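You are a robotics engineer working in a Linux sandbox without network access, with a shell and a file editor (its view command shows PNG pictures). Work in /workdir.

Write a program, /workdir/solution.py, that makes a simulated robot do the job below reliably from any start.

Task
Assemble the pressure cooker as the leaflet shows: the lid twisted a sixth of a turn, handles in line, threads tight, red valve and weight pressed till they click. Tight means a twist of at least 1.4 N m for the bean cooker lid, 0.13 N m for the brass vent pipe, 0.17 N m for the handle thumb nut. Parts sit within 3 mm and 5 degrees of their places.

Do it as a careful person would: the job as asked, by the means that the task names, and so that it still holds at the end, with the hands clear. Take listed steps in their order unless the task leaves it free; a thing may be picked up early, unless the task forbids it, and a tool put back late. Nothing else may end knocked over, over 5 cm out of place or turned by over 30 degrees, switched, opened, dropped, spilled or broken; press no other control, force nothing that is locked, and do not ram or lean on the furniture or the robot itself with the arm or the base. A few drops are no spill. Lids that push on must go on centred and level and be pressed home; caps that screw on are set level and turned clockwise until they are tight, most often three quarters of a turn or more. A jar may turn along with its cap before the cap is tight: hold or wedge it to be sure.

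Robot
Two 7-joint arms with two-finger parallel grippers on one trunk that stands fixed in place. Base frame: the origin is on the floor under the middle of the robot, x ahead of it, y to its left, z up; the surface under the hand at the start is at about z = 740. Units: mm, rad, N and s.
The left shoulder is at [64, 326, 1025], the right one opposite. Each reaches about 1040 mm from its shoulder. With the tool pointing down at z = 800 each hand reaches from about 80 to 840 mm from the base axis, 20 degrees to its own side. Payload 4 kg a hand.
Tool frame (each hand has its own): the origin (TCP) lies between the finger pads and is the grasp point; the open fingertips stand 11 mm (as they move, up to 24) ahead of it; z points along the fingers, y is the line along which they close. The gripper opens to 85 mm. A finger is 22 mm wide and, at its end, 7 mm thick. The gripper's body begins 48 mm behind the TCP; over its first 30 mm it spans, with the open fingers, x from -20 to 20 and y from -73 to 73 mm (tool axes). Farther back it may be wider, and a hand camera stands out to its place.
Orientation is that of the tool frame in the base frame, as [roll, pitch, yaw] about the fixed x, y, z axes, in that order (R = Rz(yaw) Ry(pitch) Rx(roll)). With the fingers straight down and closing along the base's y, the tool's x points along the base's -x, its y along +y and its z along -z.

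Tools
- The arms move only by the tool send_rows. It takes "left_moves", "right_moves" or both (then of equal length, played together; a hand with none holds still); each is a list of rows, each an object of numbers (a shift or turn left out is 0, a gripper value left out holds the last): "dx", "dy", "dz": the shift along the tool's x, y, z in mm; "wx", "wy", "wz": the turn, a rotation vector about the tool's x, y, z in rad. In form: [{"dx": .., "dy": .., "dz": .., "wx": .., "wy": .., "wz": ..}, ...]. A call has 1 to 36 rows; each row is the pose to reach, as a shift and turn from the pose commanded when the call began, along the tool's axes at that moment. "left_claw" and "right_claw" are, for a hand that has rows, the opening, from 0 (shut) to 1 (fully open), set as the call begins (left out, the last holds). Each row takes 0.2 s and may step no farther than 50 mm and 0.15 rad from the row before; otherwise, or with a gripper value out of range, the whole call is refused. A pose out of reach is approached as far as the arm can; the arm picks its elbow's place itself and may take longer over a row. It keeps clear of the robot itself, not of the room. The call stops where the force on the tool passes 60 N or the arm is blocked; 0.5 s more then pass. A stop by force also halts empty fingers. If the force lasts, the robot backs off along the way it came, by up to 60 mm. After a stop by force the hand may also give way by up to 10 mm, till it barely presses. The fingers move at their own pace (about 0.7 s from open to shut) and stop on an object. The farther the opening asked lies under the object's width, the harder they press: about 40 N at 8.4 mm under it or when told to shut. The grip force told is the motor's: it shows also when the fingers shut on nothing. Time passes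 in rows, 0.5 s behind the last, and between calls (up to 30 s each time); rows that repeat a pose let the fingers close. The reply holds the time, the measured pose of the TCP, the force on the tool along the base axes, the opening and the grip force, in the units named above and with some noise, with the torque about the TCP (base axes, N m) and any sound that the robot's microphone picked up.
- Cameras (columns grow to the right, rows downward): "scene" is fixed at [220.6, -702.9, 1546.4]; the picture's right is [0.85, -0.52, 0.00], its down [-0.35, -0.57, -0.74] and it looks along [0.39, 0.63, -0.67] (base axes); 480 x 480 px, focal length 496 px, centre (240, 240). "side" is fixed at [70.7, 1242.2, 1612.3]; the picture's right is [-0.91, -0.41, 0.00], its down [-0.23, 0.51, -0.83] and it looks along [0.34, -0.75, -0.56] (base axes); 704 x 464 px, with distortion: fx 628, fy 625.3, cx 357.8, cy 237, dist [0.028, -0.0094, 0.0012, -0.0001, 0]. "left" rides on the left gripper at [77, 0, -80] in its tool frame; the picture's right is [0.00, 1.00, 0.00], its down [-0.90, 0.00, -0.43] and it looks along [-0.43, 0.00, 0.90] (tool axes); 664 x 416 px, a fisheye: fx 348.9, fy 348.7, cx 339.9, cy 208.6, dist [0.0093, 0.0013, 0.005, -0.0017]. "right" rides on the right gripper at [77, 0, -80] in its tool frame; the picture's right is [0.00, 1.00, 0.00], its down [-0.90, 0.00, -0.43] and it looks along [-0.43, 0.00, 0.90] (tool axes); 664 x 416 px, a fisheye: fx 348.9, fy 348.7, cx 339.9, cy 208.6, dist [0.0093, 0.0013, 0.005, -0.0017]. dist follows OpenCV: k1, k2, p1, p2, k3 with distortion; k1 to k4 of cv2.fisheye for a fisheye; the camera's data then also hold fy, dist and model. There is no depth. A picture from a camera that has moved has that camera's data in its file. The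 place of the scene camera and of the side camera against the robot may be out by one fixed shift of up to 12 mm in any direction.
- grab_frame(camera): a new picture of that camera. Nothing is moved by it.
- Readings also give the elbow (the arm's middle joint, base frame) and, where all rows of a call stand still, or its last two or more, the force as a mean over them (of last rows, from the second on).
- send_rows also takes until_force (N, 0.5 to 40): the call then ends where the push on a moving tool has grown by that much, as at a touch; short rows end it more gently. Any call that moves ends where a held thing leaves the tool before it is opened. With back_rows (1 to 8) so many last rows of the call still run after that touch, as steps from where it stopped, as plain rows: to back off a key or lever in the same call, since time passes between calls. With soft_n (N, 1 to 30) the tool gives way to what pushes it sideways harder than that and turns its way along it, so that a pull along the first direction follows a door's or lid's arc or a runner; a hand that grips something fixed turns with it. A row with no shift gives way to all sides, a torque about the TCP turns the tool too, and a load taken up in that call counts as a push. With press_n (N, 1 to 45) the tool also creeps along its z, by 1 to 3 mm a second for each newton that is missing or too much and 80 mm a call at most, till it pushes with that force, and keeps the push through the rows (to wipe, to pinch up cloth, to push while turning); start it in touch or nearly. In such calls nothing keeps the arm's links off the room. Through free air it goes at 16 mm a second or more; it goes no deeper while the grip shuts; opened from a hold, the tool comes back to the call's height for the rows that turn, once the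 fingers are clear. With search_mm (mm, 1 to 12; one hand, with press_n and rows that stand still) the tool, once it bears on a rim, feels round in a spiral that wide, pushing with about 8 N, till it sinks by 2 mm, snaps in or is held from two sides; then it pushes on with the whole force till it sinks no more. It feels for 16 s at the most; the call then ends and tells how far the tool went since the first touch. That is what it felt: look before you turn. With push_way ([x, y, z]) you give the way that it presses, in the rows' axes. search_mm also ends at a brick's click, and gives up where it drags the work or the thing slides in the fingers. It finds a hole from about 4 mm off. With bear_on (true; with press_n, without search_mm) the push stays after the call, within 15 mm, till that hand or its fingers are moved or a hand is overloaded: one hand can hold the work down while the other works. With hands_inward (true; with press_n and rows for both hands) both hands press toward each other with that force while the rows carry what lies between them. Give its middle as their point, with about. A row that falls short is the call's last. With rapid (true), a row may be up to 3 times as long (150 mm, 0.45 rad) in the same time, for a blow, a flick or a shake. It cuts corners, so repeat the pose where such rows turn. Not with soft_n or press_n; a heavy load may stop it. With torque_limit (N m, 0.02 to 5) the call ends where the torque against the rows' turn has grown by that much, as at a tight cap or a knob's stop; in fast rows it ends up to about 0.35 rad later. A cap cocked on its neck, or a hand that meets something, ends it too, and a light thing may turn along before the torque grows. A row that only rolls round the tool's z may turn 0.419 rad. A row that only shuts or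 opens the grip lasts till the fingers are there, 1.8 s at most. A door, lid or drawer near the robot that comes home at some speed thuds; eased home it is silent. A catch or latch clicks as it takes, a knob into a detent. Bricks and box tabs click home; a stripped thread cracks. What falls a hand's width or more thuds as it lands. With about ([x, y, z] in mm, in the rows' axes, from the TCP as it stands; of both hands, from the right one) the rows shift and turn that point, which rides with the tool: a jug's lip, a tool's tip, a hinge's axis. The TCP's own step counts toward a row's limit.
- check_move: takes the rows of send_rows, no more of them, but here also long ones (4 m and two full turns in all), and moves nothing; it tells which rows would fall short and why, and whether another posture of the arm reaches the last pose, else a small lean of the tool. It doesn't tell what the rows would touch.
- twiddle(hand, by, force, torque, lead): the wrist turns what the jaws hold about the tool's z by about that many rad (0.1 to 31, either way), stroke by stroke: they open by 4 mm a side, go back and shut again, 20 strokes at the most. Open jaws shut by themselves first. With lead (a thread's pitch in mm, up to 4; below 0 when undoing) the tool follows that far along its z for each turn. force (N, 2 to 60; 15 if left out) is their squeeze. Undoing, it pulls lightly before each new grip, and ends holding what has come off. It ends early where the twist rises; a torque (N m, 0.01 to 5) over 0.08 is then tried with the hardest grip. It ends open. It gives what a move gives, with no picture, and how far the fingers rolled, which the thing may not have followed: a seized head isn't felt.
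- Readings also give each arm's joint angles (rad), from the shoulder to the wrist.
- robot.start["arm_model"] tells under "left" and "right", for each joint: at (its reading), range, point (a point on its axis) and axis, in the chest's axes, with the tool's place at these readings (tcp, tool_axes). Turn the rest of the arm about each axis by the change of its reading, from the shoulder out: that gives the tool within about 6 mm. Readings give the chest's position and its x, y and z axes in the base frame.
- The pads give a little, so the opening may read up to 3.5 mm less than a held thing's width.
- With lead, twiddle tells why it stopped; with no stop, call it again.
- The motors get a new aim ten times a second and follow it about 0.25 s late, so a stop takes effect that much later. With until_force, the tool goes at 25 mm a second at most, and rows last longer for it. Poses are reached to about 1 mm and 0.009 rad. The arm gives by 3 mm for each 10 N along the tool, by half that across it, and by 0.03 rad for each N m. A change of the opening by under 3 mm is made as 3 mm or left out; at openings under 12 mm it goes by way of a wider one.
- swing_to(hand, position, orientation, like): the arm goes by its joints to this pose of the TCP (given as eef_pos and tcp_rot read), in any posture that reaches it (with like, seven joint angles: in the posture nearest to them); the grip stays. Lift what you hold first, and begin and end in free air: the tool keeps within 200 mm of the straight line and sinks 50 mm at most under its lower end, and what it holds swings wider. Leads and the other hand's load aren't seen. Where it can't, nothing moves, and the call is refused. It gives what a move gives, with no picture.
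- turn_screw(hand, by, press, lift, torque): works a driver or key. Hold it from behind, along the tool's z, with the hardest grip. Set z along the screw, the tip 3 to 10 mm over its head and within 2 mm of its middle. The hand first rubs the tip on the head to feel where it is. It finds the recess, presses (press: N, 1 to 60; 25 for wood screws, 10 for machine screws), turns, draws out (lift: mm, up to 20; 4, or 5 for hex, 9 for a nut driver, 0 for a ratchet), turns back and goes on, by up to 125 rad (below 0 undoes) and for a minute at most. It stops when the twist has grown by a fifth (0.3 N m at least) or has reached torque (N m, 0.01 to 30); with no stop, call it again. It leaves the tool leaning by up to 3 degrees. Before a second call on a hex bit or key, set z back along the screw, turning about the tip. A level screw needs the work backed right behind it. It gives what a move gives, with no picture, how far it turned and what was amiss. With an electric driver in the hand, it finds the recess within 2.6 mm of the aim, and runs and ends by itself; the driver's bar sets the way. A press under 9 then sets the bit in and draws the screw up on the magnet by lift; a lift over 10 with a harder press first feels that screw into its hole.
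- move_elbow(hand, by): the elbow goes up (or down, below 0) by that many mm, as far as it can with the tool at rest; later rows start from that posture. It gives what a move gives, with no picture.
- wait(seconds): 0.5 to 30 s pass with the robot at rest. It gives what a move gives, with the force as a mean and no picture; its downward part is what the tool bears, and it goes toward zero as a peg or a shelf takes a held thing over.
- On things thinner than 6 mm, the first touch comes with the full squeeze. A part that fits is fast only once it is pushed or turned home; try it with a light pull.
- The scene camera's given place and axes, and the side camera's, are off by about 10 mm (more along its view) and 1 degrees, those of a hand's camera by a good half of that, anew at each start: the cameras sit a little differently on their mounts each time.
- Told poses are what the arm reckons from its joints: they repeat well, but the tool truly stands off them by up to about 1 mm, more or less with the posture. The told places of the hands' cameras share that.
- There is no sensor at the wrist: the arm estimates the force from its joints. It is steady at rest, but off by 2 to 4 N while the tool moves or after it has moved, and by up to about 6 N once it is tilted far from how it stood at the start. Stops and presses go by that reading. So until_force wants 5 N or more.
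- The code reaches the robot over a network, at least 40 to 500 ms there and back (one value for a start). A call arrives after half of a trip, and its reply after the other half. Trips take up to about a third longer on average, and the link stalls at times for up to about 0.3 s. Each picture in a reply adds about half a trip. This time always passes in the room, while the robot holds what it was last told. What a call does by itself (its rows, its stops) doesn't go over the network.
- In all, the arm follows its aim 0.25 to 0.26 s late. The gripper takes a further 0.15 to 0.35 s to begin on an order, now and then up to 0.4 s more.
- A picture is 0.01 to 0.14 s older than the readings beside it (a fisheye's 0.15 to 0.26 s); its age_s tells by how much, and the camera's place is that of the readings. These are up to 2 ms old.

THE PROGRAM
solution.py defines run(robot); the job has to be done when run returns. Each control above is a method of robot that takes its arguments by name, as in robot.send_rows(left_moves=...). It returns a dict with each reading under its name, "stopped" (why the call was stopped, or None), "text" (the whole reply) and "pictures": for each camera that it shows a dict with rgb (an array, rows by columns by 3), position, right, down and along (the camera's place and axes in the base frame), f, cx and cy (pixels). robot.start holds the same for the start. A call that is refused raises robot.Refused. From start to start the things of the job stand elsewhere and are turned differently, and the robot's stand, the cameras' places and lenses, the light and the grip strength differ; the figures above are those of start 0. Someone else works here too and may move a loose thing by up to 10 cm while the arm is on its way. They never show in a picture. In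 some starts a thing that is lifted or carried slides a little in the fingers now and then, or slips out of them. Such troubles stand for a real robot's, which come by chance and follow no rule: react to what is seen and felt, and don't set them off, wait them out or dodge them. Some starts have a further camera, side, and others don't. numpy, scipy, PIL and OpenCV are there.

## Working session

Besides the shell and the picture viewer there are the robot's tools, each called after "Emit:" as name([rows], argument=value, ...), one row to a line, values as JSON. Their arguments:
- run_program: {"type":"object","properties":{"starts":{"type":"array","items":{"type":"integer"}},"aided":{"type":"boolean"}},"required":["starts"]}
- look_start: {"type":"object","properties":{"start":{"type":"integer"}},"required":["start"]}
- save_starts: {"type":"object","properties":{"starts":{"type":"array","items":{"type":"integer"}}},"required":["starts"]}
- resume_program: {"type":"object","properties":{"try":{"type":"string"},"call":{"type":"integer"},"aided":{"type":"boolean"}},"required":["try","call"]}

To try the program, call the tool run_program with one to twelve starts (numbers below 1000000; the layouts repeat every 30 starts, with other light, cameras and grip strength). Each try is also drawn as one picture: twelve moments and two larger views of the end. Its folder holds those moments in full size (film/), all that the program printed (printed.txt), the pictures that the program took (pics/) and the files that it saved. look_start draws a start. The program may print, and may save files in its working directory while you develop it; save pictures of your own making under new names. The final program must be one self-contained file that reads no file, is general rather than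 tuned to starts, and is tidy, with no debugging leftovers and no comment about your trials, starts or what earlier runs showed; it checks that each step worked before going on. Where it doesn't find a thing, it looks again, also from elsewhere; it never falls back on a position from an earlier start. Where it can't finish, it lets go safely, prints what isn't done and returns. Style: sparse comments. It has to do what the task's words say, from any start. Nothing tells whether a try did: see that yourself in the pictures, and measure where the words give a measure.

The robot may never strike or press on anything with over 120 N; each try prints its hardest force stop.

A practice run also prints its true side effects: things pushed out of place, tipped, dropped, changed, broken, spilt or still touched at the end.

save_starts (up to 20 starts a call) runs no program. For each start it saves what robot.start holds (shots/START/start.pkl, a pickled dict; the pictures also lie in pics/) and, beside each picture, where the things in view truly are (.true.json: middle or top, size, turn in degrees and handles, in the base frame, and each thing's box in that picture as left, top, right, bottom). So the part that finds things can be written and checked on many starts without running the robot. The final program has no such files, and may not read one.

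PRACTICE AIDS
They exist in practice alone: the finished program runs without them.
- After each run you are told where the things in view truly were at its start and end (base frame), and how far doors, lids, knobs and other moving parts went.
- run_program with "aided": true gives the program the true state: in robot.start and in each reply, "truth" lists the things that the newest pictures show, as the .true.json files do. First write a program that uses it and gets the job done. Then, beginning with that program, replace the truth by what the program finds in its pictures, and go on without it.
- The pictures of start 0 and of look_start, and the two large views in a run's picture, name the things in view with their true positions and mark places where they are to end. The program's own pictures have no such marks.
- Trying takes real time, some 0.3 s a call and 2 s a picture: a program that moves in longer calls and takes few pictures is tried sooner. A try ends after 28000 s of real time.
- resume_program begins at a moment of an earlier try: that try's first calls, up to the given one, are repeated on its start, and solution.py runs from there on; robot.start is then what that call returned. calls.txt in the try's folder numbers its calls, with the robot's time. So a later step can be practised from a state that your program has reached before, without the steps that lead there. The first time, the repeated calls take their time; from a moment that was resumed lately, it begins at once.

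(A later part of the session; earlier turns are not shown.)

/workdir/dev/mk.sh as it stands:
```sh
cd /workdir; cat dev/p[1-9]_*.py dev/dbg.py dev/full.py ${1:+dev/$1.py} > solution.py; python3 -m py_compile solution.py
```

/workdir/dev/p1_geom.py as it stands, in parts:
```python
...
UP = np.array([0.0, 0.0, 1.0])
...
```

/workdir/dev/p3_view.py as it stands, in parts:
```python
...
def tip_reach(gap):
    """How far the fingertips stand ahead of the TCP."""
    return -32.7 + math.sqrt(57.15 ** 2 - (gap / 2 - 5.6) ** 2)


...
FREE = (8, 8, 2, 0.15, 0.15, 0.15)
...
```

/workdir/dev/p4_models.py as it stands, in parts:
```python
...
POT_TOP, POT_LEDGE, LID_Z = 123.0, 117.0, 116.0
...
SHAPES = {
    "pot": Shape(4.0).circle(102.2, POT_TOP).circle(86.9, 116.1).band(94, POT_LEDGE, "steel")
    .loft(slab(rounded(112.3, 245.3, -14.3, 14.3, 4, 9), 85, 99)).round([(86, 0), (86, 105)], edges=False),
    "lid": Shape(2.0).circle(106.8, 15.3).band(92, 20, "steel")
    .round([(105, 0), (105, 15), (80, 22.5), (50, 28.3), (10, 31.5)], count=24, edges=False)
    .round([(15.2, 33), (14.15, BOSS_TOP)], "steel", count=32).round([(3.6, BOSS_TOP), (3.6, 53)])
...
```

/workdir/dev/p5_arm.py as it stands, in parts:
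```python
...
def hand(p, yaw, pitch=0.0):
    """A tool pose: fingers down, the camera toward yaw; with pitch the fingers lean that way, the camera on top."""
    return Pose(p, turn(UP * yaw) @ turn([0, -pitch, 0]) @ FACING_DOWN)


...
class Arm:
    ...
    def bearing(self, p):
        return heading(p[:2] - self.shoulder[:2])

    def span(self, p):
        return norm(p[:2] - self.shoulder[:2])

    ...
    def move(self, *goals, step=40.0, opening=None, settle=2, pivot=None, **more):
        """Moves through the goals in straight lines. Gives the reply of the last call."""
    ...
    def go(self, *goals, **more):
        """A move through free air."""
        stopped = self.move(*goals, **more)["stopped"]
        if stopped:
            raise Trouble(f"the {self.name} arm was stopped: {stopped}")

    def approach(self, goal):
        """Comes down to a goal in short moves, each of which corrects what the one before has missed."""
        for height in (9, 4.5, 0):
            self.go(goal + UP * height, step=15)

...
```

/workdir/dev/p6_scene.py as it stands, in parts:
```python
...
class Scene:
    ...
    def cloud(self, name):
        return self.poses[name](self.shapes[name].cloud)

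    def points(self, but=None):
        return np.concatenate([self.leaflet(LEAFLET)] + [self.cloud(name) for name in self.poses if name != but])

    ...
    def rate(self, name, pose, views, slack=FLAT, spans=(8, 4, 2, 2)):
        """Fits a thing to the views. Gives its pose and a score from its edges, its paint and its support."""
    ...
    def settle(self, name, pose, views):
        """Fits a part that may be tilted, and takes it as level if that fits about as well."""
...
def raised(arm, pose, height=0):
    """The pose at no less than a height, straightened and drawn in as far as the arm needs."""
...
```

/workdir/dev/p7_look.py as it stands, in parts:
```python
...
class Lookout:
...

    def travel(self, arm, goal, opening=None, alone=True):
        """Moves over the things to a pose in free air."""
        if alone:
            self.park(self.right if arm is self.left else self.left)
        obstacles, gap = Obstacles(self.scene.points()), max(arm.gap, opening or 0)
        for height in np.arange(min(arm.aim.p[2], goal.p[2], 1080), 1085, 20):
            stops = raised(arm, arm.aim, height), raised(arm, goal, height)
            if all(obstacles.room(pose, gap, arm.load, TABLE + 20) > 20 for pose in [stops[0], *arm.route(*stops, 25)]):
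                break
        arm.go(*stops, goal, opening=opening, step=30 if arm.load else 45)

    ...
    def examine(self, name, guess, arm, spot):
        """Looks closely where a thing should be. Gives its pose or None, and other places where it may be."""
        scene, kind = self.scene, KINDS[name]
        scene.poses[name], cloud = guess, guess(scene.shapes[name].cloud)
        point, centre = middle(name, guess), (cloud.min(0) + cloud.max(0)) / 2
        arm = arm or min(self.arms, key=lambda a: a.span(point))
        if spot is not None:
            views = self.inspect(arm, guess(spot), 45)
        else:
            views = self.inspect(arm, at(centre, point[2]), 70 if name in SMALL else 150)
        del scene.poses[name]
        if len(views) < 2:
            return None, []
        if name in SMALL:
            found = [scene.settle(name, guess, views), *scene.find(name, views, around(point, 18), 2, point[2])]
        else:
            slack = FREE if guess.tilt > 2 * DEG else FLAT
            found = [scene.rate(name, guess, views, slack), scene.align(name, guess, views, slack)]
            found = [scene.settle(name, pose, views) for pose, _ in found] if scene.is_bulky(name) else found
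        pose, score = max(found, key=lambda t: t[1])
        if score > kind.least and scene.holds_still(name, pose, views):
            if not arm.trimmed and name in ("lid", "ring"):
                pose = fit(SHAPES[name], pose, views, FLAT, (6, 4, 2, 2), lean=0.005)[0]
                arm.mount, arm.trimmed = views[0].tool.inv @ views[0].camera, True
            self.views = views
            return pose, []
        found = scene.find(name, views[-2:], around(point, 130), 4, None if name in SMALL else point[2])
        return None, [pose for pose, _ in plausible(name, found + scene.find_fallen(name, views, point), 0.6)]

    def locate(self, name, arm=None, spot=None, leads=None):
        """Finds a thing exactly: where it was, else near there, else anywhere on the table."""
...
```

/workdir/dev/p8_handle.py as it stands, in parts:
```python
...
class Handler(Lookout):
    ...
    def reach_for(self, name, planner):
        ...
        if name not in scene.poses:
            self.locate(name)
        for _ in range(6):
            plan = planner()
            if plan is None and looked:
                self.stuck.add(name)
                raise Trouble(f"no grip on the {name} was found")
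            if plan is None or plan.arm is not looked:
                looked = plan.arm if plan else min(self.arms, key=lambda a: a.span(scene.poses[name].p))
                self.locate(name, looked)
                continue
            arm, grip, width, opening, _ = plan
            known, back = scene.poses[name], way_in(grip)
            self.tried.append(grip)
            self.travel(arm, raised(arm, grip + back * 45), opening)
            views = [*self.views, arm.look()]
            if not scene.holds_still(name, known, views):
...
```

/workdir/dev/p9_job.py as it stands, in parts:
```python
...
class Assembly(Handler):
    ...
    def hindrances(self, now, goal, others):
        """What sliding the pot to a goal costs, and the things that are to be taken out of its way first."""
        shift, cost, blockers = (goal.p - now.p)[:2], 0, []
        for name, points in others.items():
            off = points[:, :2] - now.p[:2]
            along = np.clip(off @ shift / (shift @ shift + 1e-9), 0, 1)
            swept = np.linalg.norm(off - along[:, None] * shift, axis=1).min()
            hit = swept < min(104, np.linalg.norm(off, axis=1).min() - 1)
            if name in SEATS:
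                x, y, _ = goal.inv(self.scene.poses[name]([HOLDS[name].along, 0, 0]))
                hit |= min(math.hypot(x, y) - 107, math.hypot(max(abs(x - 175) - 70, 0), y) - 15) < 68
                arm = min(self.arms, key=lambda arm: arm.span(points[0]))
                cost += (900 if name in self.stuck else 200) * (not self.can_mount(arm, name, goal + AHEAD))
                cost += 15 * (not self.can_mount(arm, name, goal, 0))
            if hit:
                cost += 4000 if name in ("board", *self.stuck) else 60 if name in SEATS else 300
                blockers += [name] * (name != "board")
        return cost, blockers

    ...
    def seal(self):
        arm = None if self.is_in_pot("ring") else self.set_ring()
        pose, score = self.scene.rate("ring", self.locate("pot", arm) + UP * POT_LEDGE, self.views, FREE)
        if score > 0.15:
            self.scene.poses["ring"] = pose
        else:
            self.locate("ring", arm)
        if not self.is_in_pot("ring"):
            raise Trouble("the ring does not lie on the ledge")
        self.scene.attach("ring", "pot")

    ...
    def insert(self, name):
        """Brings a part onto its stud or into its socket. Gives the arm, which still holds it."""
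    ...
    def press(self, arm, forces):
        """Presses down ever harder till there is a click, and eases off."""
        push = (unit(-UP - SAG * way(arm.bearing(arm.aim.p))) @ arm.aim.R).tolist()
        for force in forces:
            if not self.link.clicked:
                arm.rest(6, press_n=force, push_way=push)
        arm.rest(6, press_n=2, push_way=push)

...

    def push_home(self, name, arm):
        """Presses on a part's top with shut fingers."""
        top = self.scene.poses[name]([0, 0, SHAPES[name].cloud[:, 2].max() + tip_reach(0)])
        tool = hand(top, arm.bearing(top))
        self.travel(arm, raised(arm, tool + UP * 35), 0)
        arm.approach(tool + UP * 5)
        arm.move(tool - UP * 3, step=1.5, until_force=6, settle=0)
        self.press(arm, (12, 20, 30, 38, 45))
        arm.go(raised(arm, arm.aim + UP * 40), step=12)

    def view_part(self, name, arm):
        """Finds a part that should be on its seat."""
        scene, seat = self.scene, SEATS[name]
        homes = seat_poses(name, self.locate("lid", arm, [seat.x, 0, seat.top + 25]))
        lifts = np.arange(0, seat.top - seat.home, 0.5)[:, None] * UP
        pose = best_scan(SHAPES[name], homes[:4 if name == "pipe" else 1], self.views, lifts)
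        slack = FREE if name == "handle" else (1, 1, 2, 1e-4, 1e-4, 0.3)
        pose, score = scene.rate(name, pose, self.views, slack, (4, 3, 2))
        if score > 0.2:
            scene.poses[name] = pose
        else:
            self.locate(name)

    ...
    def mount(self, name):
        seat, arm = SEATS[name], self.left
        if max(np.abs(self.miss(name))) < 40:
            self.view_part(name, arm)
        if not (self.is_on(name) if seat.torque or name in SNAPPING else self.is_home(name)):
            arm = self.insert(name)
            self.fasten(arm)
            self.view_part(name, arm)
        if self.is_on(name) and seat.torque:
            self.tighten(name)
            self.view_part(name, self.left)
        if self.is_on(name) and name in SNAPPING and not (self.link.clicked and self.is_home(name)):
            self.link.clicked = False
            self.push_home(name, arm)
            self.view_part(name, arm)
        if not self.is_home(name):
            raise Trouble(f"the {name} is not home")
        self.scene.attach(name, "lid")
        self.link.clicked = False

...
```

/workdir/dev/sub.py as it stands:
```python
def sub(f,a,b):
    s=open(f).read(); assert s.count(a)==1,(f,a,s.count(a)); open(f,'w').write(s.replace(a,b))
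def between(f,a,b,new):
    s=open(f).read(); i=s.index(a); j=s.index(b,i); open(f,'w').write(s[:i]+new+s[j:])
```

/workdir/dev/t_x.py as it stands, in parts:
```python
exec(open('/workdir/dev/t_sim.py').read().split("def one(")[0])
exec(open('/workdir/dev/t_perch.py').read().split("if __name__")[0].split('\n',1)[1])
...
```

```bash
cd /workdir/dev; cat > /tmp/ed.py <<'EOF'
import sys; sys.path.insert(0,'/workdir/dev')
from sub import *
sub('p9_job.py', 'self.scene.rate("ring", self.locate("pot", arm) + UP * POT_LEDGE, self.views, FREE)', 'self.scene.settle("ring", self.locate("pot", arm) + UP * POT_LEDGE, self.views)')
between('p9_job.py', '    def push_home(', '    def view_part(', '''    def push_home(self, name):
        """Presses on a part's top with shut fingers. Gives the arm."""
        top = self.scene.poses[name]([0, 0, SHAPES[name].cloud[:, 2].max() + tip_reach(0)])
        arm = self.nearer_arm(top)
        tool = hand(top, arm.bearing(top))
        self.travel(arm, raised(arm, tool + UP * 35), 0)
        arm.approach(tool + UP * 5)
        arm.move(tool - UP * 3, step=1.5, until_force=6, settle=0)
        self.press(arm, (12, 20, 30, 38, 45))
        arm.go(raised(arm, arm.aim + UP * 40), step=12)
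        return arm

''')
sub('p9_job.py', '''            self.push_home(name, arm)
            self.view_part(name, arm)
''', '''            self.view_part(name, self.push_home(name))
''')
sub('p9_job.py', 'arm = min(self.arms, key=lambda arm: arm.span(points[0]))', 'arm = self.nearer_arm(points[0])')
sub('p8_handle.py', 'min(self.arms, key=lambda a: a.span(scene.poses[name].p))', 'self.nearer_arm(scene.poses[name].p)')
sub('p7_look.py', 'min(self.arms, key=lambda a: a.span(point))', 'self.nearer_arm(point)')
sub('p7_look.py', '    def travel(', '''    def nearer_arm(self, point):
        return min(self.arms, key=lambda arm: arm.span(point))

    def travel(''')
EOF
python3 /tmp/ed.py; cd ..; sh dev/mk.sh
```

```text
(no output)
```

Emit:
run_program(starts=[175,176,177,178,179,186,181,182,183,184,185,187], aided=true)

```text
start 175: the program ran to its end; ended at 1463 s after 576 calls; force stops 0; side effects: none; picture: runs/057_start175/film.png
truly, at the start (base frame, mm): bean cooker pot middle [657.0, 59.0, 801.0], turned -108.0 degrees; cooker sealing ring middle [678.0, -289.0, 745.0], turned -79.0 degrees; cooker lid handle middle [427.0, 217.0, 749.0], turned -89.0 degrees; valve washer middle [442.0, -134.0, 759.0], turned -85.0 degrees; bean cooker lid middle [632.0, 469.0, 773.0], turned 116.0 degrees; handle thumb nut middle [535.0, -283.0, 746.0], turned -129.0 degrees; red safety valve middle [735.0, -272.0, 750.0], turned -173.0 degrees; brass vent pipe middle [759.0, -201.0, 749.0], turned 28.0 degrees; valve weight middle [629.0, -312.0, 756.0], turned -76.0 degrees; valve board middle [447.0, -189.0, 753.0], turned -85.0 degrees
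truly, at the end (base frame, mm): bean cooker pot middle [533.0, 10.0, 801.0], turned -92.0 degrees; cooker sealing ring middle [534.0, 81.0, 862.0], turned -30.0 degrees; cooker lid handle middle [531.0, -70.0, 900.0], turned -91.0 degrees; valve washer middle [535.0, 81.0, 899.0], turned 137.0 degrees; bean cooker lid middle [534.0, 52.0, 888.0], turned -92.0 degrees; handle thumb nut middle [533.0, 6.0, 915.0], turned -121.0 degrees; red safety valve middle [536.0, 136.0, 897.0], turned -138.0 degrees; brass vent pipe middle [535.0, 81.0, 918.0], turned 125.0 degrees; valve weight middle [535.0, 81.0, 930.0], turned -30.0 degrees; valve board middle [447.0, -189.0, 753.0], turned -85.0 degrees
#576 The cooker is assembled.
cpu 100 lid 1/-0/0 han 0/0 nut 1/1 val 1/0 was 0/1 pip 0/1 wei 0/0

start 176: the program ran to its end; ended at 1848 s after 700 calls; force stops 0; side effects: none; picture: runs/057_start176/film.png
truly, at the start (base frame, mm): bean cooker pot middle [612.0, -44.0, 801.0], turned -90.0 degrees; cooker sealing ring middle [633.0, -357.0, 745.0], turned -99.0 degrees; cooker lid handle middle [439.0, 172.0, 749.0], turned -102.0 degrees; valve washer middle [449.0, -219.0, 759.0], turned -89.0 degrees; bean cooker lid middle [660.0, 352.0, 773.0], turned 169.0 degrees; handle thumb nut middle [430.0, -33.0, 746.0], turned 156.0 degrees; red safety valve middle [689.0, -357.0, 750.0], turned -153.0 degrees; brass vent pipe middle [612.0, -273.0, 759.0], turned 102.0 degrees; valve weight middle [561.0, -414.0, 766.0], turned -122.0 degrees; valve board middle [450.0, -274.0, 753.0], turned -89.0 degrees
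truly, at the end (base frame, mm): bean cooker pot middle [588.0, -1.0, 801.0], turned -74.0 degrees; cooker sealing ring middle [568.0, 69.0, 862.0], turned -63.0 degrees; cooker lid handle middle [611.0, -77.0, 900.0], turned -74.0 degrees; valve washer middle [568.0, 68.0, 899.0], turned 9.0 degrees; bean cooker lid middle [576.0, 40.0, 888.0], turned -74.0 degrees; handle thumb nut middle [590.0, -4.0, 915.0], turned -94.0 degrees; red safety valve middle [553.0, 121.0, 897.0], turned -50.0 degrees; brass vent pipe middle [568.0, 68.0, 918.0], turned 87.0 degrees; valve weight middle [568.0, 68.0, 930.0], turned -76.0 degrees; valve board middle [450.0, -274.0, 753.0], turned -89.0 degrees
#514 the right arm row 16 (right hand): the held thing left the tool.
#700 The cooker is assembled.
cpu 130 lid 0/-0/0 han 1/0 nut 1/1 val 0/0 was 0/1 pip 0/1 wei 0/0

start 177: the program ran to its end; ended at 1816 s after 691 calls; force stops 0; side effects: none; picture: runs/057_start177/film.png
truly, at the start (base frame, mm): bean cooker pot middle [672.0, -84.0, 801.0], turned -86.0 degrees; cooker sealing ring middle [720.0, -430.0, 745.0], turned -79.0 degrees; cooker lid handle middle [508.0, 58.0, 749.0], turned -94.0 degrees; valve washer middle [491.0, -229.0, 759.0], turned -89.0 degrees; bean cooker lid middle [662.0, 293.0, 773.0], turned -180.0 degrees; handle thumb nut middle [528.0, -477.0, 746.0], turned -131.0 degrees; red safety valve middle [448.0, -8.0, 750.0], turned 76.0 degrees; brass vent pipe middle [706.0, -410.0, 749.0], turned -25.0 degrees; valve weight middle [766.0, -463.0, 756.0], turned 16.0 degrees; valve board middle [492.0, -284.0, 753.0], turned -89.0 degrees
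truly, at the end (base frame, mm): bean cooker pot middle [594.0, -43.0, 801.0], turned -85.0 degrees; cooker sealing ring middle [588.0, 28.0, 862.0], turned -31.0 degrees; cooker lid handle middle [604.0, -122.0, 900.0], turned -85.0 degrees; valve washer middle [587.0, 29.0, 899.0], turned -72.0 degrees; bean cooker lid middle [591.0, 0.0, 888.0], turned -84.0 degrees; handle thumb nut middle [596.0, -46.0, 915.0], turned -88.0 degrees; red safety valve middle [581.0, 83.0, 897.0], turned 99.0 degrees; brass vent pipe middle [588.0, 28.0, 918.0], turned 49.0 degrees; valve weight middle [588.0, 28.0, 930.0], turned 77.0 degrees; valve board middle [492.0, -284.0, 753.0], turned -89.0 degrees
#594 the right arm row 7 (right hand): the held thing left the tool.
#691 The cooker is assembled.
cpu 118 lid 1/-0/1 han 2/0 nut 0/1 val 1/0 was 1/1 pip 1/1 wei 1/0

start 178: the program ran to its end; ended at 1701 s after 598 calls; force stops 0; side effects: none; picture: runs/057_start178/film.png
truly, at the start (base frame, mm): bean cooker pot middle [641.0, 3.0, 801.0], turned -89.0 degrees; cooker sealing ring middle [662.0, -308.0, 745.0], turned -89.0 degrees; cooker lid handle middle [443.0, 227.0, 749.0], turned -62.0 degrees; valve washer middle [465.0, -145.0, 759.0], turned -90.0 degrees; bean cooker lid middle [634.0, 402.0, 773.0], turned 96.0 degrees; handle thumb nut middle [553.0, -381.0, 746.0], turned -29.0 degrees; red safety valve middle [410.0, -191.0, 750.0], turned 163.0 degrees; brass vent pipe middle [736.0, -304.0, 749.0], turned -54.0 degrees; valve weight middle [606.0, -263.0, 756.0], turned -5.0 degrees; valve board middle [465.0, -200.0, 753.0], turned -90.0 degrees
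truly, at the end (base frame, mm): bean cooker pot middle [558.0, -7.0, 801.0], turned -88.0 degrees; cooker sealing ring middle [555.0, 65.0, 862.0], turned -65.0 degrees; cooker lid handle middle [563.0, -87.0, 900.0], turned -87.0 degrees; valve washer middle [556.0, 65.0, 899.0], turned -157.0 degrees; bean cooker lid middle [557.0, 36.0, 888.0], turned -87.0 degrees; handle thumb nut middle [560.0, -10.0, 915.0], turned 4.0 degrees; red safety valve middle [553.0, 120.0, 897.0], turned -148.0 degrees; brass vent pipe middle [556.0, 65.0, 918.0], turned 8.0 degrees; valve weight middle [556.0, 65.0, 930.0], turned 26.0 degrees; valve board middle [465.0, -200.0, 753.0], turned -90.0 degrees
#598 The cooker is assembled.
cpu 109 lid 1/-0/1 han 1/0 nut 1/1 val 0/0 was 1/1 pip 1/1 wei 1/0

start 179: the program ran to its end; ended at 1637 s after 597 calls; force stops 0; side effects: none; picture: runs/057_start179/film.png
truly, at the start (base frame, mm): bean cooker pot middle [613.0, -24.0, 801.0], turned -88.0 degrees; cooker sealing ring middle [741.0, -351.0, 745.0], turned -84.0 degrees; cooker lid handle middle [443.0, 142.0, 749.0], turned 93.0 degrees; valve washer middle [465.0, -195.0, 759.0], turned -90.0 degrees; bean cooker lid middle [629.0, 320.0, 773.0], turned 179.0 degrees; handle thumb nut middle [605.0, -304.0, 746.0], turned -86.0 degrees; red safety valve middle [677.0, -470.0, 750.0], turned -135.0 degrees; brass vent pipe middle [400.0, -238.0, 749.0], turned -25.0 degrees; valve weight middle [528.0, -243.0, 756.0], turned -140.0 degrees; valve board middle [465.0, -250.0, 753.0], turned -90.0 degrees
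truly, at the end (base frame, mm): bean cooker pot middle [540.0, 21.0, 801.0], turned -86.0 degrees; cooker sealing ring middle [534.0, 91.0, 862.0], turned -33.0 degrees; cooker lid handle middle [546.0, -59.0, 900.0], turned -86.0 degrees; valve washer middle [535.0, 92.0, 899.0], turned -109.0 degrees; bean cooker lid middle [537.0, 63.0, 888.0], turned -86.0 degrees; handle thumb nut middle [541.0, 17.0, 915.0], turned -44.0 degrees; red safety valve middle [531.0, 147.0, 897.0], turned -54.0 degrees; brass vent pipe middle [535.0, 92.0, 918.0], turned 135.0 degrees; valve weight middle [535.0, 92.0, 930.0], turned -105.0 degrees; valve board middle [465.0, -250.0, 753.0], turned -90.0 degrees
#597 The cooker is assembled.
cpu 108 lid 0/-0/0 han 0/0 nut 1/1 val 0/0 was 0/1 pip 0/1 wei 0/0

start 186: the program ran to its end; ended at 3183 s after 1403 calls; force stops 0; side effects: none; picture: runs/057_start186/film.png
truly, at the start (base frame, mm): bean cooker pot middle [650.0, -82.0, 801.0], turned -90.0 degrees; cooker sealing ring middle [696.0, -433.0, 745.0], turned -77.0 degrees; cooker lid handle middle [481.0, 98.0, 749.0], turned -82.0 degrees; valve washer middle [499.0, -249.0, 759.0], turned -91.0 degrees; bean cooker lid middle [693.0, 297.0, 773.0], turned 156.0 degrees; handle thumb nut middle [593.0, -453.0, 752.0], turned 134.0 degrees; red safety valve middle [794.0, -151.0, 750.0], turned 52.0 degrees; brass vent pipe middle [716.0, -321.0, 749.0], turned 1.0 degrees; valve weight middle [591.0, -317.0, 756.0], turned -136.0 degrees; valve board middle [498.0, -304.0, 753.0], turned -91.0 degrees
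truly, at the end (base frame, mm): bean cooker pot middle [586.0, -40.0, 801.0], turned -87.0 degrees; cooker sealing ring middle [583.0, 30.0, 862.0], turned 25.0 degrees; cooker lid handle middle [590.0, -120.0, 900.0], turned -87.0 degrees; valve washer middle [582.0, 31.0, 899.0], turned -35.0 degrees; bean cooker lid middle [584.0, 2.0, 888.0], turned -87.0 degrees; handle thumb nut middle [586.0, -44.0, 915.0], turned 20.0 degrees; red safety valve middle [579.0, 86.0, 897.0], turned 80.0 degrees; brass vent pipe middle [518.0, -582.0, 750.0], turned -44.0 degrees; valve weight middle [591.0, -317.0, 756.0], turned -136.0 degrees; valve board middle [495.0, -304.0, 753.0], turned -91.0 degrees
#152 the right arm row 8 (right hand): the held thing left the tool.
#359 the right arm row 14 (right hand): the held thing left the tool.
#666 the pipe could not be brought within reach.
#762 the right arm row 7 (right hand): the held thing left the tool.
#867 the right arm row 5 (right hand): the held thing left the tool.
#989 the pipe could not be brought within reach.
#1111 the pipe could not be brought within reach.
#1233 the pipe could not be brought within reach.
#1312 the right arm row 5 (right hand): the held thing left the tool.
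#1396 the right arm row 7 (right hand): the held thing left the tool.
#1403 Not done: the pipe, the weight, taking the hands away.
cpu 182 lid 0/-0/0 han 1/0 nut 0/1 val 1/0 was 0/1 pip 616/-167 wei 348/-173

start 181: the program ran to its end; ended at 1910 s after 669 calls; force stops 0; side effects: none; picture: runs/057_start181/film.png
truly, at the start (base frame, mm): bean cooker pot middle [689.0, 6.0, 801.0], turned -97.0 degrees; cooker sealing ring middle [686.0, -366.0, 745.0], turned -81.0 degrees; cooker lid handle middle [505.0, 169.0, 749.0], turned 98.0 degrees; valve washer middle [490.0, -134.0, 759.0], turned -87.0 degrees; bean cooker lid middle [777.0, 425.0, 773.0], turned 40.0 degrees; handle thumb nut middle [471.0, -318.0, 756.0], turned 161.0 degrees; red safety valve middle [639.0, -381.0, 750.0], turned -104.0 degrees; brass vent pipe middle [700.0, -401.0, 749.0], turned 3.0 degrees; valve weight middle [627.0, -491.0, 756.0], turned 156.0 degrees; valve board middle [494.0, -189.0, 753.0], turned -87.0 degrees
truly, at the end (base frame, mm): bean cooker pot middle [601.0, -28.0, 801.0], turned -78.0 degrees; cooker sealing ring middle [586.0, 42.0, 862.0], turned -26.0 degrees; cooker lid handle middle [618.0, -105.0, 900.0], turned -78.0 degrees; valve washer middle [587.0, 43.0, 899.0], turned -66.0 degrees; bean cooker lid middle [592.0, 14.0, 888.0], turned -78.0 degrees; handle thumb nut middle [601.0, -31.0, 915.0], turned 173.0 degrees; red safety valve middle [574.0, 96.0, 897.0], turned -65.0 degrees; brass vent pipe middle [586.0, 42.0, 918.0], turned 45.0 degrees; valve weight middle [586.0, 42.0, 930.0], turned -142.0 degrees; valve board middle [494.0, -189.0, 753.0], turned -87.0 degrees
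#109 the right arm row 4 (right hand): the held thing left the tool.
#128 the jaws missed the ring.
#266 the left arm row 7 (left hand): the held thing left the tool.
#669 The cooker is assembled.
cpu 114 lid 0/-0/0 han 1/0 nut 1/1 val 1/0 was 1/1 pip 0/1 wei 0/0

start 182: the program ran to its end; ended at 1900 s after 654 calls; force stops 0; side effects: none; picture: runs/057_start182/film.png
truly, at the start (base frame, mm): bean cooker pot middle [708.0, -99.0, 801.0], turned -99.0 degrees; cooker sealing ring middle [780.0, -418.0, 745.0], turned -9.0 degrees; cooker lid handle middle [483.0, 74.0, 749.0], turned -79.0 degrees; valve washer middle [515.0, -245.0, 759.0], turned -90.0 degrees; bean cooker lid middle [691.0, 318.0, 773.0], turned -116.0 degrees; handle thumb nut middle [472.0, -417.0, 752.0], turned -22.0 degrees; red safety valve middle [448.0, -221.0, 750.0], turned -9.0 degrees; brass vent pipe middle [857.0, -436.0, 750.0], turned 179.0 degrees; valve weight middle [472.0, -138.0, 756.0], turned -40.0 degrees; valve board middle [515.0, -300.0, 753.0], turned -90.0 degrees
truly, at the end (base frame, mm): bean cooker pot middle [595.0, -45.0, 801.0], turned -82.0 degrees; cooker sealing ring middle [586.0, 25.0, 862.0], turned 31.0 degrees; cooker lid handle middle [606.0, -124.0, 900.0], turned -81.0 degrees; valve washer middle [585.0, 25.0, 899.0], turned -3.0 degrees; bean cooker lid middle [589.0, -3.0, 888.0], turned -82.0 degrees; handle thumb nut middle [595.0, -49.0, 915.0], turned -1.0 degrees; red safety valve middle [578.0, 80.0, 897.0], turned -2.0 degrees; brass vent pipe middle [585.0, 26.0, 918.0], turned 82.0 degrees; valve weight middle [585.0, 26.0, 930.0], turned 46.0 degrees; valve board middle [515.0, -300.0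, 753.0], turned -90.0 degrees
#654 The cooker is assembled.
cpu 104 lid 0/-0/0 han 1/0 nut 1/1 val 1/0 was 1/1 pip 0/1 wei 0/0

start 183: the program ran to its end; ended at 1770 s after 669 calls; force stops 0; side effects: none; picture: runs/057_start183/film.png
truly, at the start (base frame, mm): bean cooker pot middle [745.0, -20.0, 801.0], turned -104.0 degrees; cooker sealing ring middle [733.0, -373.0, 745.0], turned -75.0 degrees; cooker lid handle middle [542.0, 103.0, 749.0], turned -76.0 degrees; valve washer middle [545.0, -117.0, 759.0], turned -88.0 degrees; bean cooker lid middle [738.0, 416.0, 773.0], turned 121.0 degrees; handle thumb nut middle [658.0, -408.0, 753.0], turned 12.0 degrees; red safety valve middle [740.0, -357.0, 750.0], turned 92.0 degrees; brass vent pipe middle [694.0, -305.0, 750.0], turned -44.0 degrees; valve weight middle [573.0, -445.0, 756.0], turned 112.0 degrees; valve board middle [547.0, -172.0, 753.0], turned -88.0 degrees
truly, at the end (base frame, mm): bean cooker pot middle [533.0, 41.0, 801.0], turned -118.0 degrees; cooker sealing ring middle [565.0, 104.0, 862.0], turned -29.0 degrees; cooker lid handle middle [495.0, -30.0, 900.0], turned -118.0 degrees; valve washer middle [567.0, 104.0, 899.0], turned -17.0 degrees; bean cooker lid middle [553.0, 78.0, 888.0], turned -118.0 degrees; handle thumb nut middle [531.0, 38.0, 915.0], turned -25.0 degrees; red safety valve middle [593.0, 152.0, 897.0], turned 180.0 degrees; brass vent pipe middle [567.0, 104.0, 918.0], turned 131.0 degrees; valve weight middle [567.0, 104.0, 930.0], turned 170.0 degrees
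#669 The cooker is assembled.
cpu 116 lid 1/-0/0 han 1/0 nut 1/1 val 1/0 was 1/1 pip 1/1 wei 1/0

start 184: the program ran to its end; ended at 1575 s after 563 calls; force stops 0; side effects: none; picture: runs/057_start184/film.png
truly, at the start (base frame, mm): bean cooker pot middle [600.0, -32.0, 801.0], turned -90.0 degrees; cooker sealing ring middle [707.0, -404.0, 745.0], turned -65.0 degrees; cooker lid handle middle [424.0, 100.0, 749.0], turned -85.0 degrees; valve washer middle [459.0, -220.0, 759.0], turned -93.0 degrees; bean cooker lid middle [651.0, 401.0, 773.0], turned 27.0 degrees; handle thumb nut middle [411.0, -102.0, 746.0], turned -78.0 degrees; red safety valve middle [736.0, -146.0, 750.0], turned -131.0 degrees; brass vent pipe middle [586.0, -402.0, 749.0], turned 163.0 degrees; valve weight middle [401.0, -39.0, 756.0], turned -8.0 degrees; valve board middle [455.0, -275.0, 753.0], turned -93.0 degrees
truly, at the end (base frame, mm): bean cooker pot middle [583.0, -40.0, 801.0], turned -88.0 degrees; cooker sealing ring middle [580.0, 31.0, 862.0], turned -20.0 degrees; cooker lid handle middle [586.0, -121.0, 900.0], turned -88.0 degrees; valve washer middle [580.0, 31.0, 899.0], turned -81.0 degrees; bean cooker lid middle [581.0, 2.0, 888.0], turned -88.0 degrees; handle thumb nut middle [583.0, -44.0, 915.0], turned -130.0 degrees; red safety valve middle [579.0, 86.0, 897.0], turned -118.0 degrees; brass vent pipe middle [580.0, 31.0, 918.0], turned -91.0 degrees; valve weight middle [580.0, 31.0, 930.0], turned -48.0 degrees; valve board middle [455.0, -275.0, 753.0], turned -93.0 degrees
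#563 The cooker is assembled.
cpu 96 lid 1/-0/0 han 1/0 nut 0/1 val 1/0 was 0/1 pip 0/1 wei 0/0

start 185: the program ran to its end; ended at 1793 s after 785 calls; force stops 0; side effects: pc vent on the floor; picture: runs/057_start185/film.png
truly, at the start (base frame, mm): bean cooker pot middle [651.0, -19.0, 801.0], turned -96.0 degrees; cooker sealing ring middle [826.0, -387.0, 745.0], turned -123.0 degrees; cooker lid handle middle [432.0, 84.0, 749.0], turned -99.0 degrees; valve washer middle [451.0, -184.0, 759.0], turned -82.0 degrees; bean cooker lid middle [671.0, 408.0, 773.0], turned 115.0 degrees; handle thumb nut middle [602.0, -382.0, 746.0], turned 97.0 degrees; red safety valve middle [494.0, -446.0, 750.0], turned 27.0 degrees; brass vent pipe middle [439.0, -269.0, 759.0], turned 93.0 degrees; valve weight middle [863.0, -230.0, 759.0], turned 12.0 degrees; valve board middle [459.0, -239.0, 753.0], turned -82.0 degrees
truly, at the end (base frame, mm): bean cooker pot middle [568.0, -40.0, 801.0], turned -94.0 degrees; cooker sealing ring middle [573.0, 31.0, 862.0], turned -98.0 degrees; cooker lid handle middle [562.0, -120.0, 900.0], turned -94.0 degrees; valve washer middle [573.0, 32.0, 899.0], turned -90.0 degrees; bean cooker lid middle [571.0, 2.0, 888.0], turned -94.0 degrees; handle thumb nut middle [568.0, -43.0, 915.0], turned 135.0 degrees; red safety valve middle [577.0, 86.0, 897.0], turned 84.0 degrees; brass vent pipe middle [635.0, 166.0, 10.0], turned 117.0 degrees; valve weight middle [863.0, -230.0, 759.0], turned 12.0 degrees; valve board middle [459.0, -239.0, 753.0], turned -82.0 degrees
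#108 the right arm row 5 (right hand): the held thing left the tool.
#483 the right arm row 16 (right hand): the held thing left the tool.
#532 the pipe was not found.
#573 the pipe was not found.
#614 the pipe was not found.
#655 the pipe was not found.
#696 the pipe was not found.
#737 the pipe was not found.
#778 the pipe was not found.
#785 Not done: the pipe, the weight, taking the hands away.
cpu 166 lid 0/-0/0 han 0/0 nut 1/1 val 0/0 was 1/1 pip 149/-907 wei 390/-170

start 187: the program ran to its end; ended at 1758 s after 710 calls; force stops 0; side effects: none; picture: runs/057_start187/film.png
truly, at the start (base frame, mm): bean cooker pot middle [621.0, 5.0, 801.0], turned -93.0 degrees; cooker sealing ring middle [642.0, -308.0, 745.0], turned -88.0 degrees; cooker lid handle middle [426.0, 226.0, 749.0], turned -87.0 degrees; valve washer middle [465.0, -145.0, 759.0], turned -90.0 degrees; bean cooker lid middle [615.0, 388.0, 773.0], turned 165.0 degrees; handle thumb nut middle [418.0, -344.0, 751.0], turned 5.0 degrees; red safety valve middle [464.0, -25.0, 750.0], turned 119.0 degrees; brass vent pipe middle [540.0, -347.0, 748.0], turned 128.0 degrees; valve weight middle [696.0, -383.0, 766.0], turned -62.0 degrees; valve board middle [465.0, -200.0, 753.0], turned -90.0 degrees
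truly, at the end (base frame, mm): bean cooker pot middle [582.0, -45.0, 801.0], turned -93.0 degrees; cooker sealing ring middle [585.0, 26.0, 862.0], turned -46.0 degrees; cooker lid handle middle [579.0, -124.0, 900.0], turned -92.0 degrees; valve washer middle [586.0, 26.0, 899.0], turned -6.0 degrees; bean cooker lid middle [585.0, -3.0, 888.0], turned -93.0 degrees; handle thumb nut middle [582.0, -49.0, 915.0], turned 3.0 degrees; red safety valve middle [589.0, 81.0, 897.0], turned 90.0 degrees; brass vent pipe middle [586.0, 26.0, 918.0], turned -40.0 degrees; valve weight middle [586.0, 26.0, 930.0], turned -49.0 degrees; valve board middle [465.0, -200.0, 753.0], turned -90.0 degrees
#710 The cooker is assembled.
cpu 127 lid 1/-0/0 han 2/0 nut 1/1 val 0/0 was 1/1 pip 1/1 wei 1/0
```

```bash
cd /workdir; W=190 S=1 dev/L 057 186 95 800 | grep -v -e 'examine lid' -e miss -e wrench | head -120
```

```text
   examine pot: [650.2  -9.9 738.6] yaw -90.1 tilt 0.0 err [ 0.2  0.6 -0.9] -0.1 [#97 t239.6]
   grip pot right [568.9  37.2 852. ] yaw 59.9 tilt 180.0 w15 o31 final False gap 15.2 held [  0.1  94.  115.2] yaw 149.6 tilt 179.1 [#104 t255.3]
   examine pot: [588.6  29.3 740.3] yaw -88.1 tilt 0.5 err [1.1 0.8 0.8] -0.1 [#117 t286.7]
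   plan_pot [588.6  29.3 740. ] yaw -88.1 tilt 0.0 []
== seal  [#117 t286.7]
== shift nut [#117 t286.7]
   examine nut: [ 595.9 -451.2  745.6] yaw -153.8 tilt 38.5 err [-0.6  0.9 -1.8] [#125 t309.1]
   grip nut right [ 587.5 -453.3  768.2] yaw 14.3 tilt 180.0 w24.4 o40.4 final False gap 24.8 held [ 8.7  0.  23.4] yaw 168.0 tilt 141.6 [#131 t323.3]
== put right [#132 t325.5]
   examine ring: [ 696.  -432.5  738.3] yaw -1.7 tilt 0.0 err [ 0.   0.5 -1.7] 75.3 [#144 t354.5]
   grip ring right [ 616.9 -383.6  765.3] yaw 58.3 tilt 180.0 w10 o26 final True gap 10.9 held [-0.  93.  26.7] yaw 59.9 tilt 179.9 [#150 t365.8]
Setback: the right arm was stopped: row 8: the held thing left the tool; the commanded pose is now the measured one.
== recover  [#152 t370.4]
== seal  [#159 t383.7]
   examine ring: NONE leads ['[ 643.  -291.4  743.3] yaw 0.1 tilt 2.9', '[ 642.9 -291.3  743.5] yaw 0.4 tilt 3.2', '[ 642.5 -291.3  748.7] yaw 0.4 tilt 2.6'] guess [ 696.1 -242.2  838.6] yaw
   examine ring: [ 643.1 -290.7  744.1] yaw 0.1 tilt 3.0 err [ 0.1  0.3 -0.9] 59.1 [#171 t416.8]
   grip ring right [ 596.4 -371.3  768.9] yaw -29.9 tilt 179.8 w10 o26 final False gap 10.9 held [ -0.1 -93.   25.4] yaw -30.0 tilt 177.3 [#178 t433.1]
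== put right [#179 t435.2]
   examine ring: [ 660.2 -465.7  738.4] yaw 29.6 tilt 0.0 err [ 0.2  0.3 -1.6] 58.6 [#191 t464.3]
   grip ring right [ 570.2 -489.2  765.4] yaw -75.4 tilt 180.0 w10 o26 final True gap 10.4 held [  0.2 -93.   26.6] yaw -104.9 tilt 179.6 [#197 t475.6]
   examine pot: [588.9  29.2 738.9] yaw -88.3 tilt 0.5 err [ 1.4  0.8 -0.6] -0.3 [#205 t493.6]
   load [ -2.1 -92.6  28.6] yaw -104.9 tilt 178.7 err [-0.6  0.1 -1.6] 52.8 [#208 t501.7]
   load [ -2.1 -92.5  28.6] yaw -104.9 tilt 178.7 err [-0.3  0.2 -1. ] 53.3 [#210 t504.4]
   examine pot: [589.   29.4 739.1] yaw -88.3 tilt 0.5 err [ 1.5  0.9 -0.4] -0.3 [#223 t529.3]
== close  [#223 t529.3]
== set_lid  [#223 t529.3]
   examine pot: [588.5  29.3 741.1] yaw -88.2 tilt 0.5 err [1.  0.9 1.6] -0.2 [#233 t554.1]
   grip lid left [719.6 284.7 808. ] yaw 5.8 tilt 180.0 w7.2 o23.2 final True gap 7.7 held [ 0.1  0.  67.9] yaw -149.8 tilt 179.9 [#245 t582.8]
   load [ 0.1  0.2 67.6] yaw -150.6 tilt 179.5 err [0.  0.3 0.3] -0.2 [#249 t594.1]
   feel -> 0.5 [#253 t601.9]
   closed 60.3 pot err [0.  0.3 0.7] -0.0
== twist_lid  [#262 t620.5]
   closed 0.4 pot err [-0.9  0.7  0.2] 0.4
== mount handle [#305 t712.3]
== insert handle [#305 t712.3]
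   examine handle: [502.4 320.9 739.9] yaw -60.3 tilt 0.0 err [-0.3  0.7 -0.1] -0.3 [#311 t727.6]
   grip handle left [517.3 294.8 766.1] yaw -60.3 tilt 180.0 w29.8 o45.8 final True gap 30.1 held [-30.2   0.   26.2] yaw 0.1 tilt 179.9 [#317 t739.5]
   load [-30.   -0.1  25.9] yaw 0.1 tilt 179.8 err [0.6 0.3 1. ] -0.4 [#319 t741.7]
   load [-30.   -0.1  25.9] yaw 0.1 tilt 179.8 err [0.7 0.1 0.8] -0.3 [#329 t768.1]
   feel -> 0.5 [#334 t780.1]
== mount nut [#343 t798.0]
== insert nut [#343 t798.0]
   examine nut: [ 511.2 -539.7  738.5] yaw 40.8 tilt 0.0 err [-0.8  0.3 -1.6] [#351 t820.7]
   grip nut right [ 511.2 -539.7  765.1] yaw -19.2 tilt 180.0 w24.4 o40.4 final True gap 24.3 held [-0.4  0.  26.7] yaw -60.0 tilt 179.9 [#357 t834.1]
Setback: the right arm was stopped: row 14: the held thing left the tool; the commanded pose is now the measured one.
== recover  [#359 t840.3]
== mount nut [#366 t852.8]
== insert nut [#366 t852.8]
   examine nut: NONE leads ['[ 520.3 -318.5  748.5] yaw 51.5 tilt 1.5'] guess [ 547.9 -291.3  740. ] yaw 110.1 tilt 0.0 true c[521.0, -319.0, 756.0] s[25.0, 24.0, 12.0] yaw -6.0 [#372 t872.2
   examine nut: [ 520.6 -318.7  748.6] yaw 52.8 tilt 1.1 err [-0.3  0.4 -1.5] [#378 t884.6]
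   grip nut right [ 520.6 -318.7  775.2] yaw 7.8 tilt 180.0 w24.4 o40.4 final True gap 24.8 held [-0.2  0.  26.9] yaw -45.3 tilt 179.1 [#384 t898.5]
   load [-0.2 -0.  26.5] yaw -45.3 tilt 179.1 err [-0.4  0.  -1. ] [#394 t924.0]
   feel -> 6.3 [#398 t931.7]
== tighten nut [#408 t998.7]
== mount valve [#455 t1221.2]
== insert valve [#455 t1221.2]
   examine valve: [ 793.7 -151.   738.5] yaw -0.7 tilt 0.0 err [-0.3 -0.  -1.4] [#465 t1251.5]
   grip valve right [ 787.5 -152.6  765.9] yaw 14.3 tilt 175.0 w17.5 o33.5 final False gap 17.6 held [ 3.6  0.  28.1] yaw 15.4 tilt 175.0 [#471 t1266.9]
== put right [#472 t1269.2]
   examine valve: [ 638.6 -405.3  738.6] yaw 42.5 tilt 0.0 err [-0.4  0.7 -1.3] [#484 t1296.8]
   grip valve right [ 638.6 -405.3  772.5] yaw -2.5 tilt 180.0 w17.5 o33.5 final True gap 17.6 held [-0.2  0.  33.9] yaw -44.7 tilt 180.0 [#490 t1310.4]
   load [-0.2 -0.  33.3] yaw -44.7 tilt 180.0 err [ 0.6 -0.1 -0.4] [#500 t1337.2]
   feel -> 6.4 [#504 t1344.3]
== press right [#504 t1344.3]
== mount washer [#516 t1369.4]
== insert washer [#516 t1369.4]
   examine washer: [ 494.9 -247.3  757. ] yaw 41.0 tilt 0.0 err [-0.1  0.7 -0.6] [#522 t1387.0]
   grip washer right [ 494.9 -247.3  783.2] yaw -19.0 tilt 180.0 w22.4 o38.4 final True gap 21.1 held [-0.1  0.  18.6] yaw -60.2 tilt 179.9 [#529 t1401.6]
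   load [-0.1  0.  15.9] yaw -60.2 tilt 179.9 err [-0.5  0.  -1.9] [#538 t1426.2]
   feel -> 8.0 [#542 t1433.5]
== mount pipe [#551 t1452.3]
== insert pipe [#551 t1452.3]
   examine pipe: [ 695.  -321.3  747.8] yaw 98.7 tilt 90.2 err [-0.3  0.2 -1.2] [#557 t1469.9]
   grip pipe right [ 702.  -320.8  766.1] yaw 3.7 tilt 180.0 w19 o35 final False gap 22.1 held [-6.6  0.  19.1] yaw -98.4 tilt 89.7 [#563 t1483.7]
== put right [#564 t1486.0]
   examine pipe: [ 590.9 -515.3  747.4] yaw -88.3 tilt 89.5 err [ 3.6  2.2 -1.5] [#577 t1513.8]
   grip pipe right [ 587.5 -521.4  765.8] yaw 60.2 tilt 180.0 w19 o35 final False gap 22.1 held [ 7.   0.  18.6] yaw 152.7 tilt 90.7 [#583 t1525.3]
== put right [#584 t1527.5]
   examine pipe: [ 590.5 -514.8  747.5] yaw -157.6 tilt 89.5 err [ 2.9  2.8 -1.4] [#596 t1551.3]
   grip pipe right [ 586.9 -520.8  765.9] yaw -120.3 tilt 180.0 w19 o35 final False gap 22.1 held [-7.2  0.  18.8] yaw 38.4 tilt 90.5 [#602 t1562.4]
== put right [#603 t1564.6]
   examine pipe: [ 590.  -514.4  747.5] yaw -104.4 tilt 89.5 err [ 3.5  2.2 -1.4] [#615 t1588.6]
   grip pipe right [ 586.5 -520.5  765.9] yaw 59.7 tilt 180.0 w19 o35 final False gap 21.6 held [ 6.4  0.  18.5] yaw 175.4 tilt 90.8 [#621 t1600.6]
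== put right [#622 t1602.8]
   examine pipe: [ 590.6 -515.1  747.6] yaw -110.6 tilt 89.4 err [ 3.   2.6 -1.3] [#634 t1626.2]
   grip pipe right [ 587.  -521.1  766. ] yaw -120.4 tilt 180.0 w19 o35 final False gap 21.6 held [-7.  -0.  19.1] yaw 10.6 tilt 90.6 [#640 t1638.0]
== put right [#641 t1640.2]
   examine pipe: [ 591.  -515.7  747.3] yaw -115.3 tilt 89.0 err [ 2.6  2.9 -1.6] [#653 t1664.1]
   grip pipe right [ 587.5 -521.7  765.7] yaw 60.0 tilt 180.0 w19 o35 final False gap 21.6 held [ 6.8  0.  18.6] yaw 167.4 tilt 91.3 [#659 t1675.7]
== put right [#660 t1677.9]
Setback: the pipe could not be brought within reach.
== recover  [#666 t1689.2]
== mount pipe [#673 t1701.5]
== insert pipe [#673 t1701.5]
== place_pot  [#673 t1701.5]
   plan_pot [581.9  31.3 740. ] yaw -87.2 tilt 0.0 []
   examine pipe: [ 590.6 -515.4  747.4] yaw -90.8 tilt 89.1 err [ 2.9  2.4 -1.5] [#679 t1715.7]
   grip pipe right [ 587.  -521.4  765.8] yaw -120.7 tilt 180.0 w19 o35 final False gap 22.1 held [-7.   0.  18.9] yaw -28.4 tilt 90.9 [#685 t1727.1]
== put right [#686 t1729.2]
   examine pipe: [ 591.1 -515.4  747.5] yaw -87.4 tilt 89.2 err [ 3.7  2.2 -1.4] [#698 t1753.1]
   grip pipe right [ 587.6 -521.4  765.9] yaw 59.9 tilt 180.0 w19 o35 final False gap 21.6 held [ 6.6  0.  18.2] yaw 158.6 tilt 90.8 [#704 t1764.9]
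== put right [#705 t1767.1]
   examine pipe: [ 590.2 -515.1  747.2] yaw -89.7 tilt 89.2 err [ 2.8  2.4 -1.7] [#717 t1790.5]
   grip pipe right [ 586.7 -521.2  765.6] yaw -119.9 tilt 180.0 w19 o35 final False gap 21.6 held [-7.6  0.  18.4] yaw -35.7 tilt 90.6 [#723 t1802.2]
== put right [#724 t1804.5]
   examine pipe: [ 590.7 -515.6  747.6] yaw -84.2 tilt 89.4 err [ 3.3  3.  -1.3] [#736 t1827.8]
   grip pipe right [ 587.2 -521.7  766. ] yaw 59.9 tilt 180.0 w19 o35 final False gap 21.6 held [ 7.3  0.  18.1] yaw 162.4 tilt 90.6 [#742 t1839.8]
== put right [#743 t1841.9]
   examine pipe: [ 590.5 -514.8  747.6] yaw -78.3 tilt 89.4 err [ 3.   2.8 -1.3] [#755 t1865.9]
   grip pipe right [ 587.  -520.9  766. ] yaw -120.3 tilt 180.0 w19 o35 final False gap 21.6 held [-6.9  0.  18.7] yaw -41.1 tilt 90.7 [#761 t1877.5]
Setback: the right arm was stopped: row 7: the held thing left the tool; the commanded pose is now the measured one.
== recover  [#762 t1879.5]
== mount pipe [#769 t1893.1]
== insert pipe [#769 t1893.1]
   examine pipe: NONE leads ['[ 566.9 -499.   747.2] yaw 145.4 tilt 90.1'] guess [ 590.6 -514.7  740. ] yaw -83.1 tilt 0.0 true c[559.0, -516.0, 750.0] s[19.0, 22.0, 36.0] yaw 152.0 [#775 t1
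   examine pipe: [ 567.6 -499.3  747.3] yaw -76.4 tilt 89.4 err [ 3.6  2.9 -2.6] [#781 t1919.9]
   grip pipe right [ 564.2 -505.4  765.7] yaw 61.6 tilt 180.0 w19 o35 final False gap 21.6 held [ 7.4  0.  18.8] yaw 143.4 tilt 90.6 [#787 t1931.2]
== put right [#788 t1933.5]
   examine pipe: [ 590.5 -515.2  747.4] yaw -35.9 tilt 90.0 err [ 2.9  2.5 -2.6] [#800 t1957.3]
```

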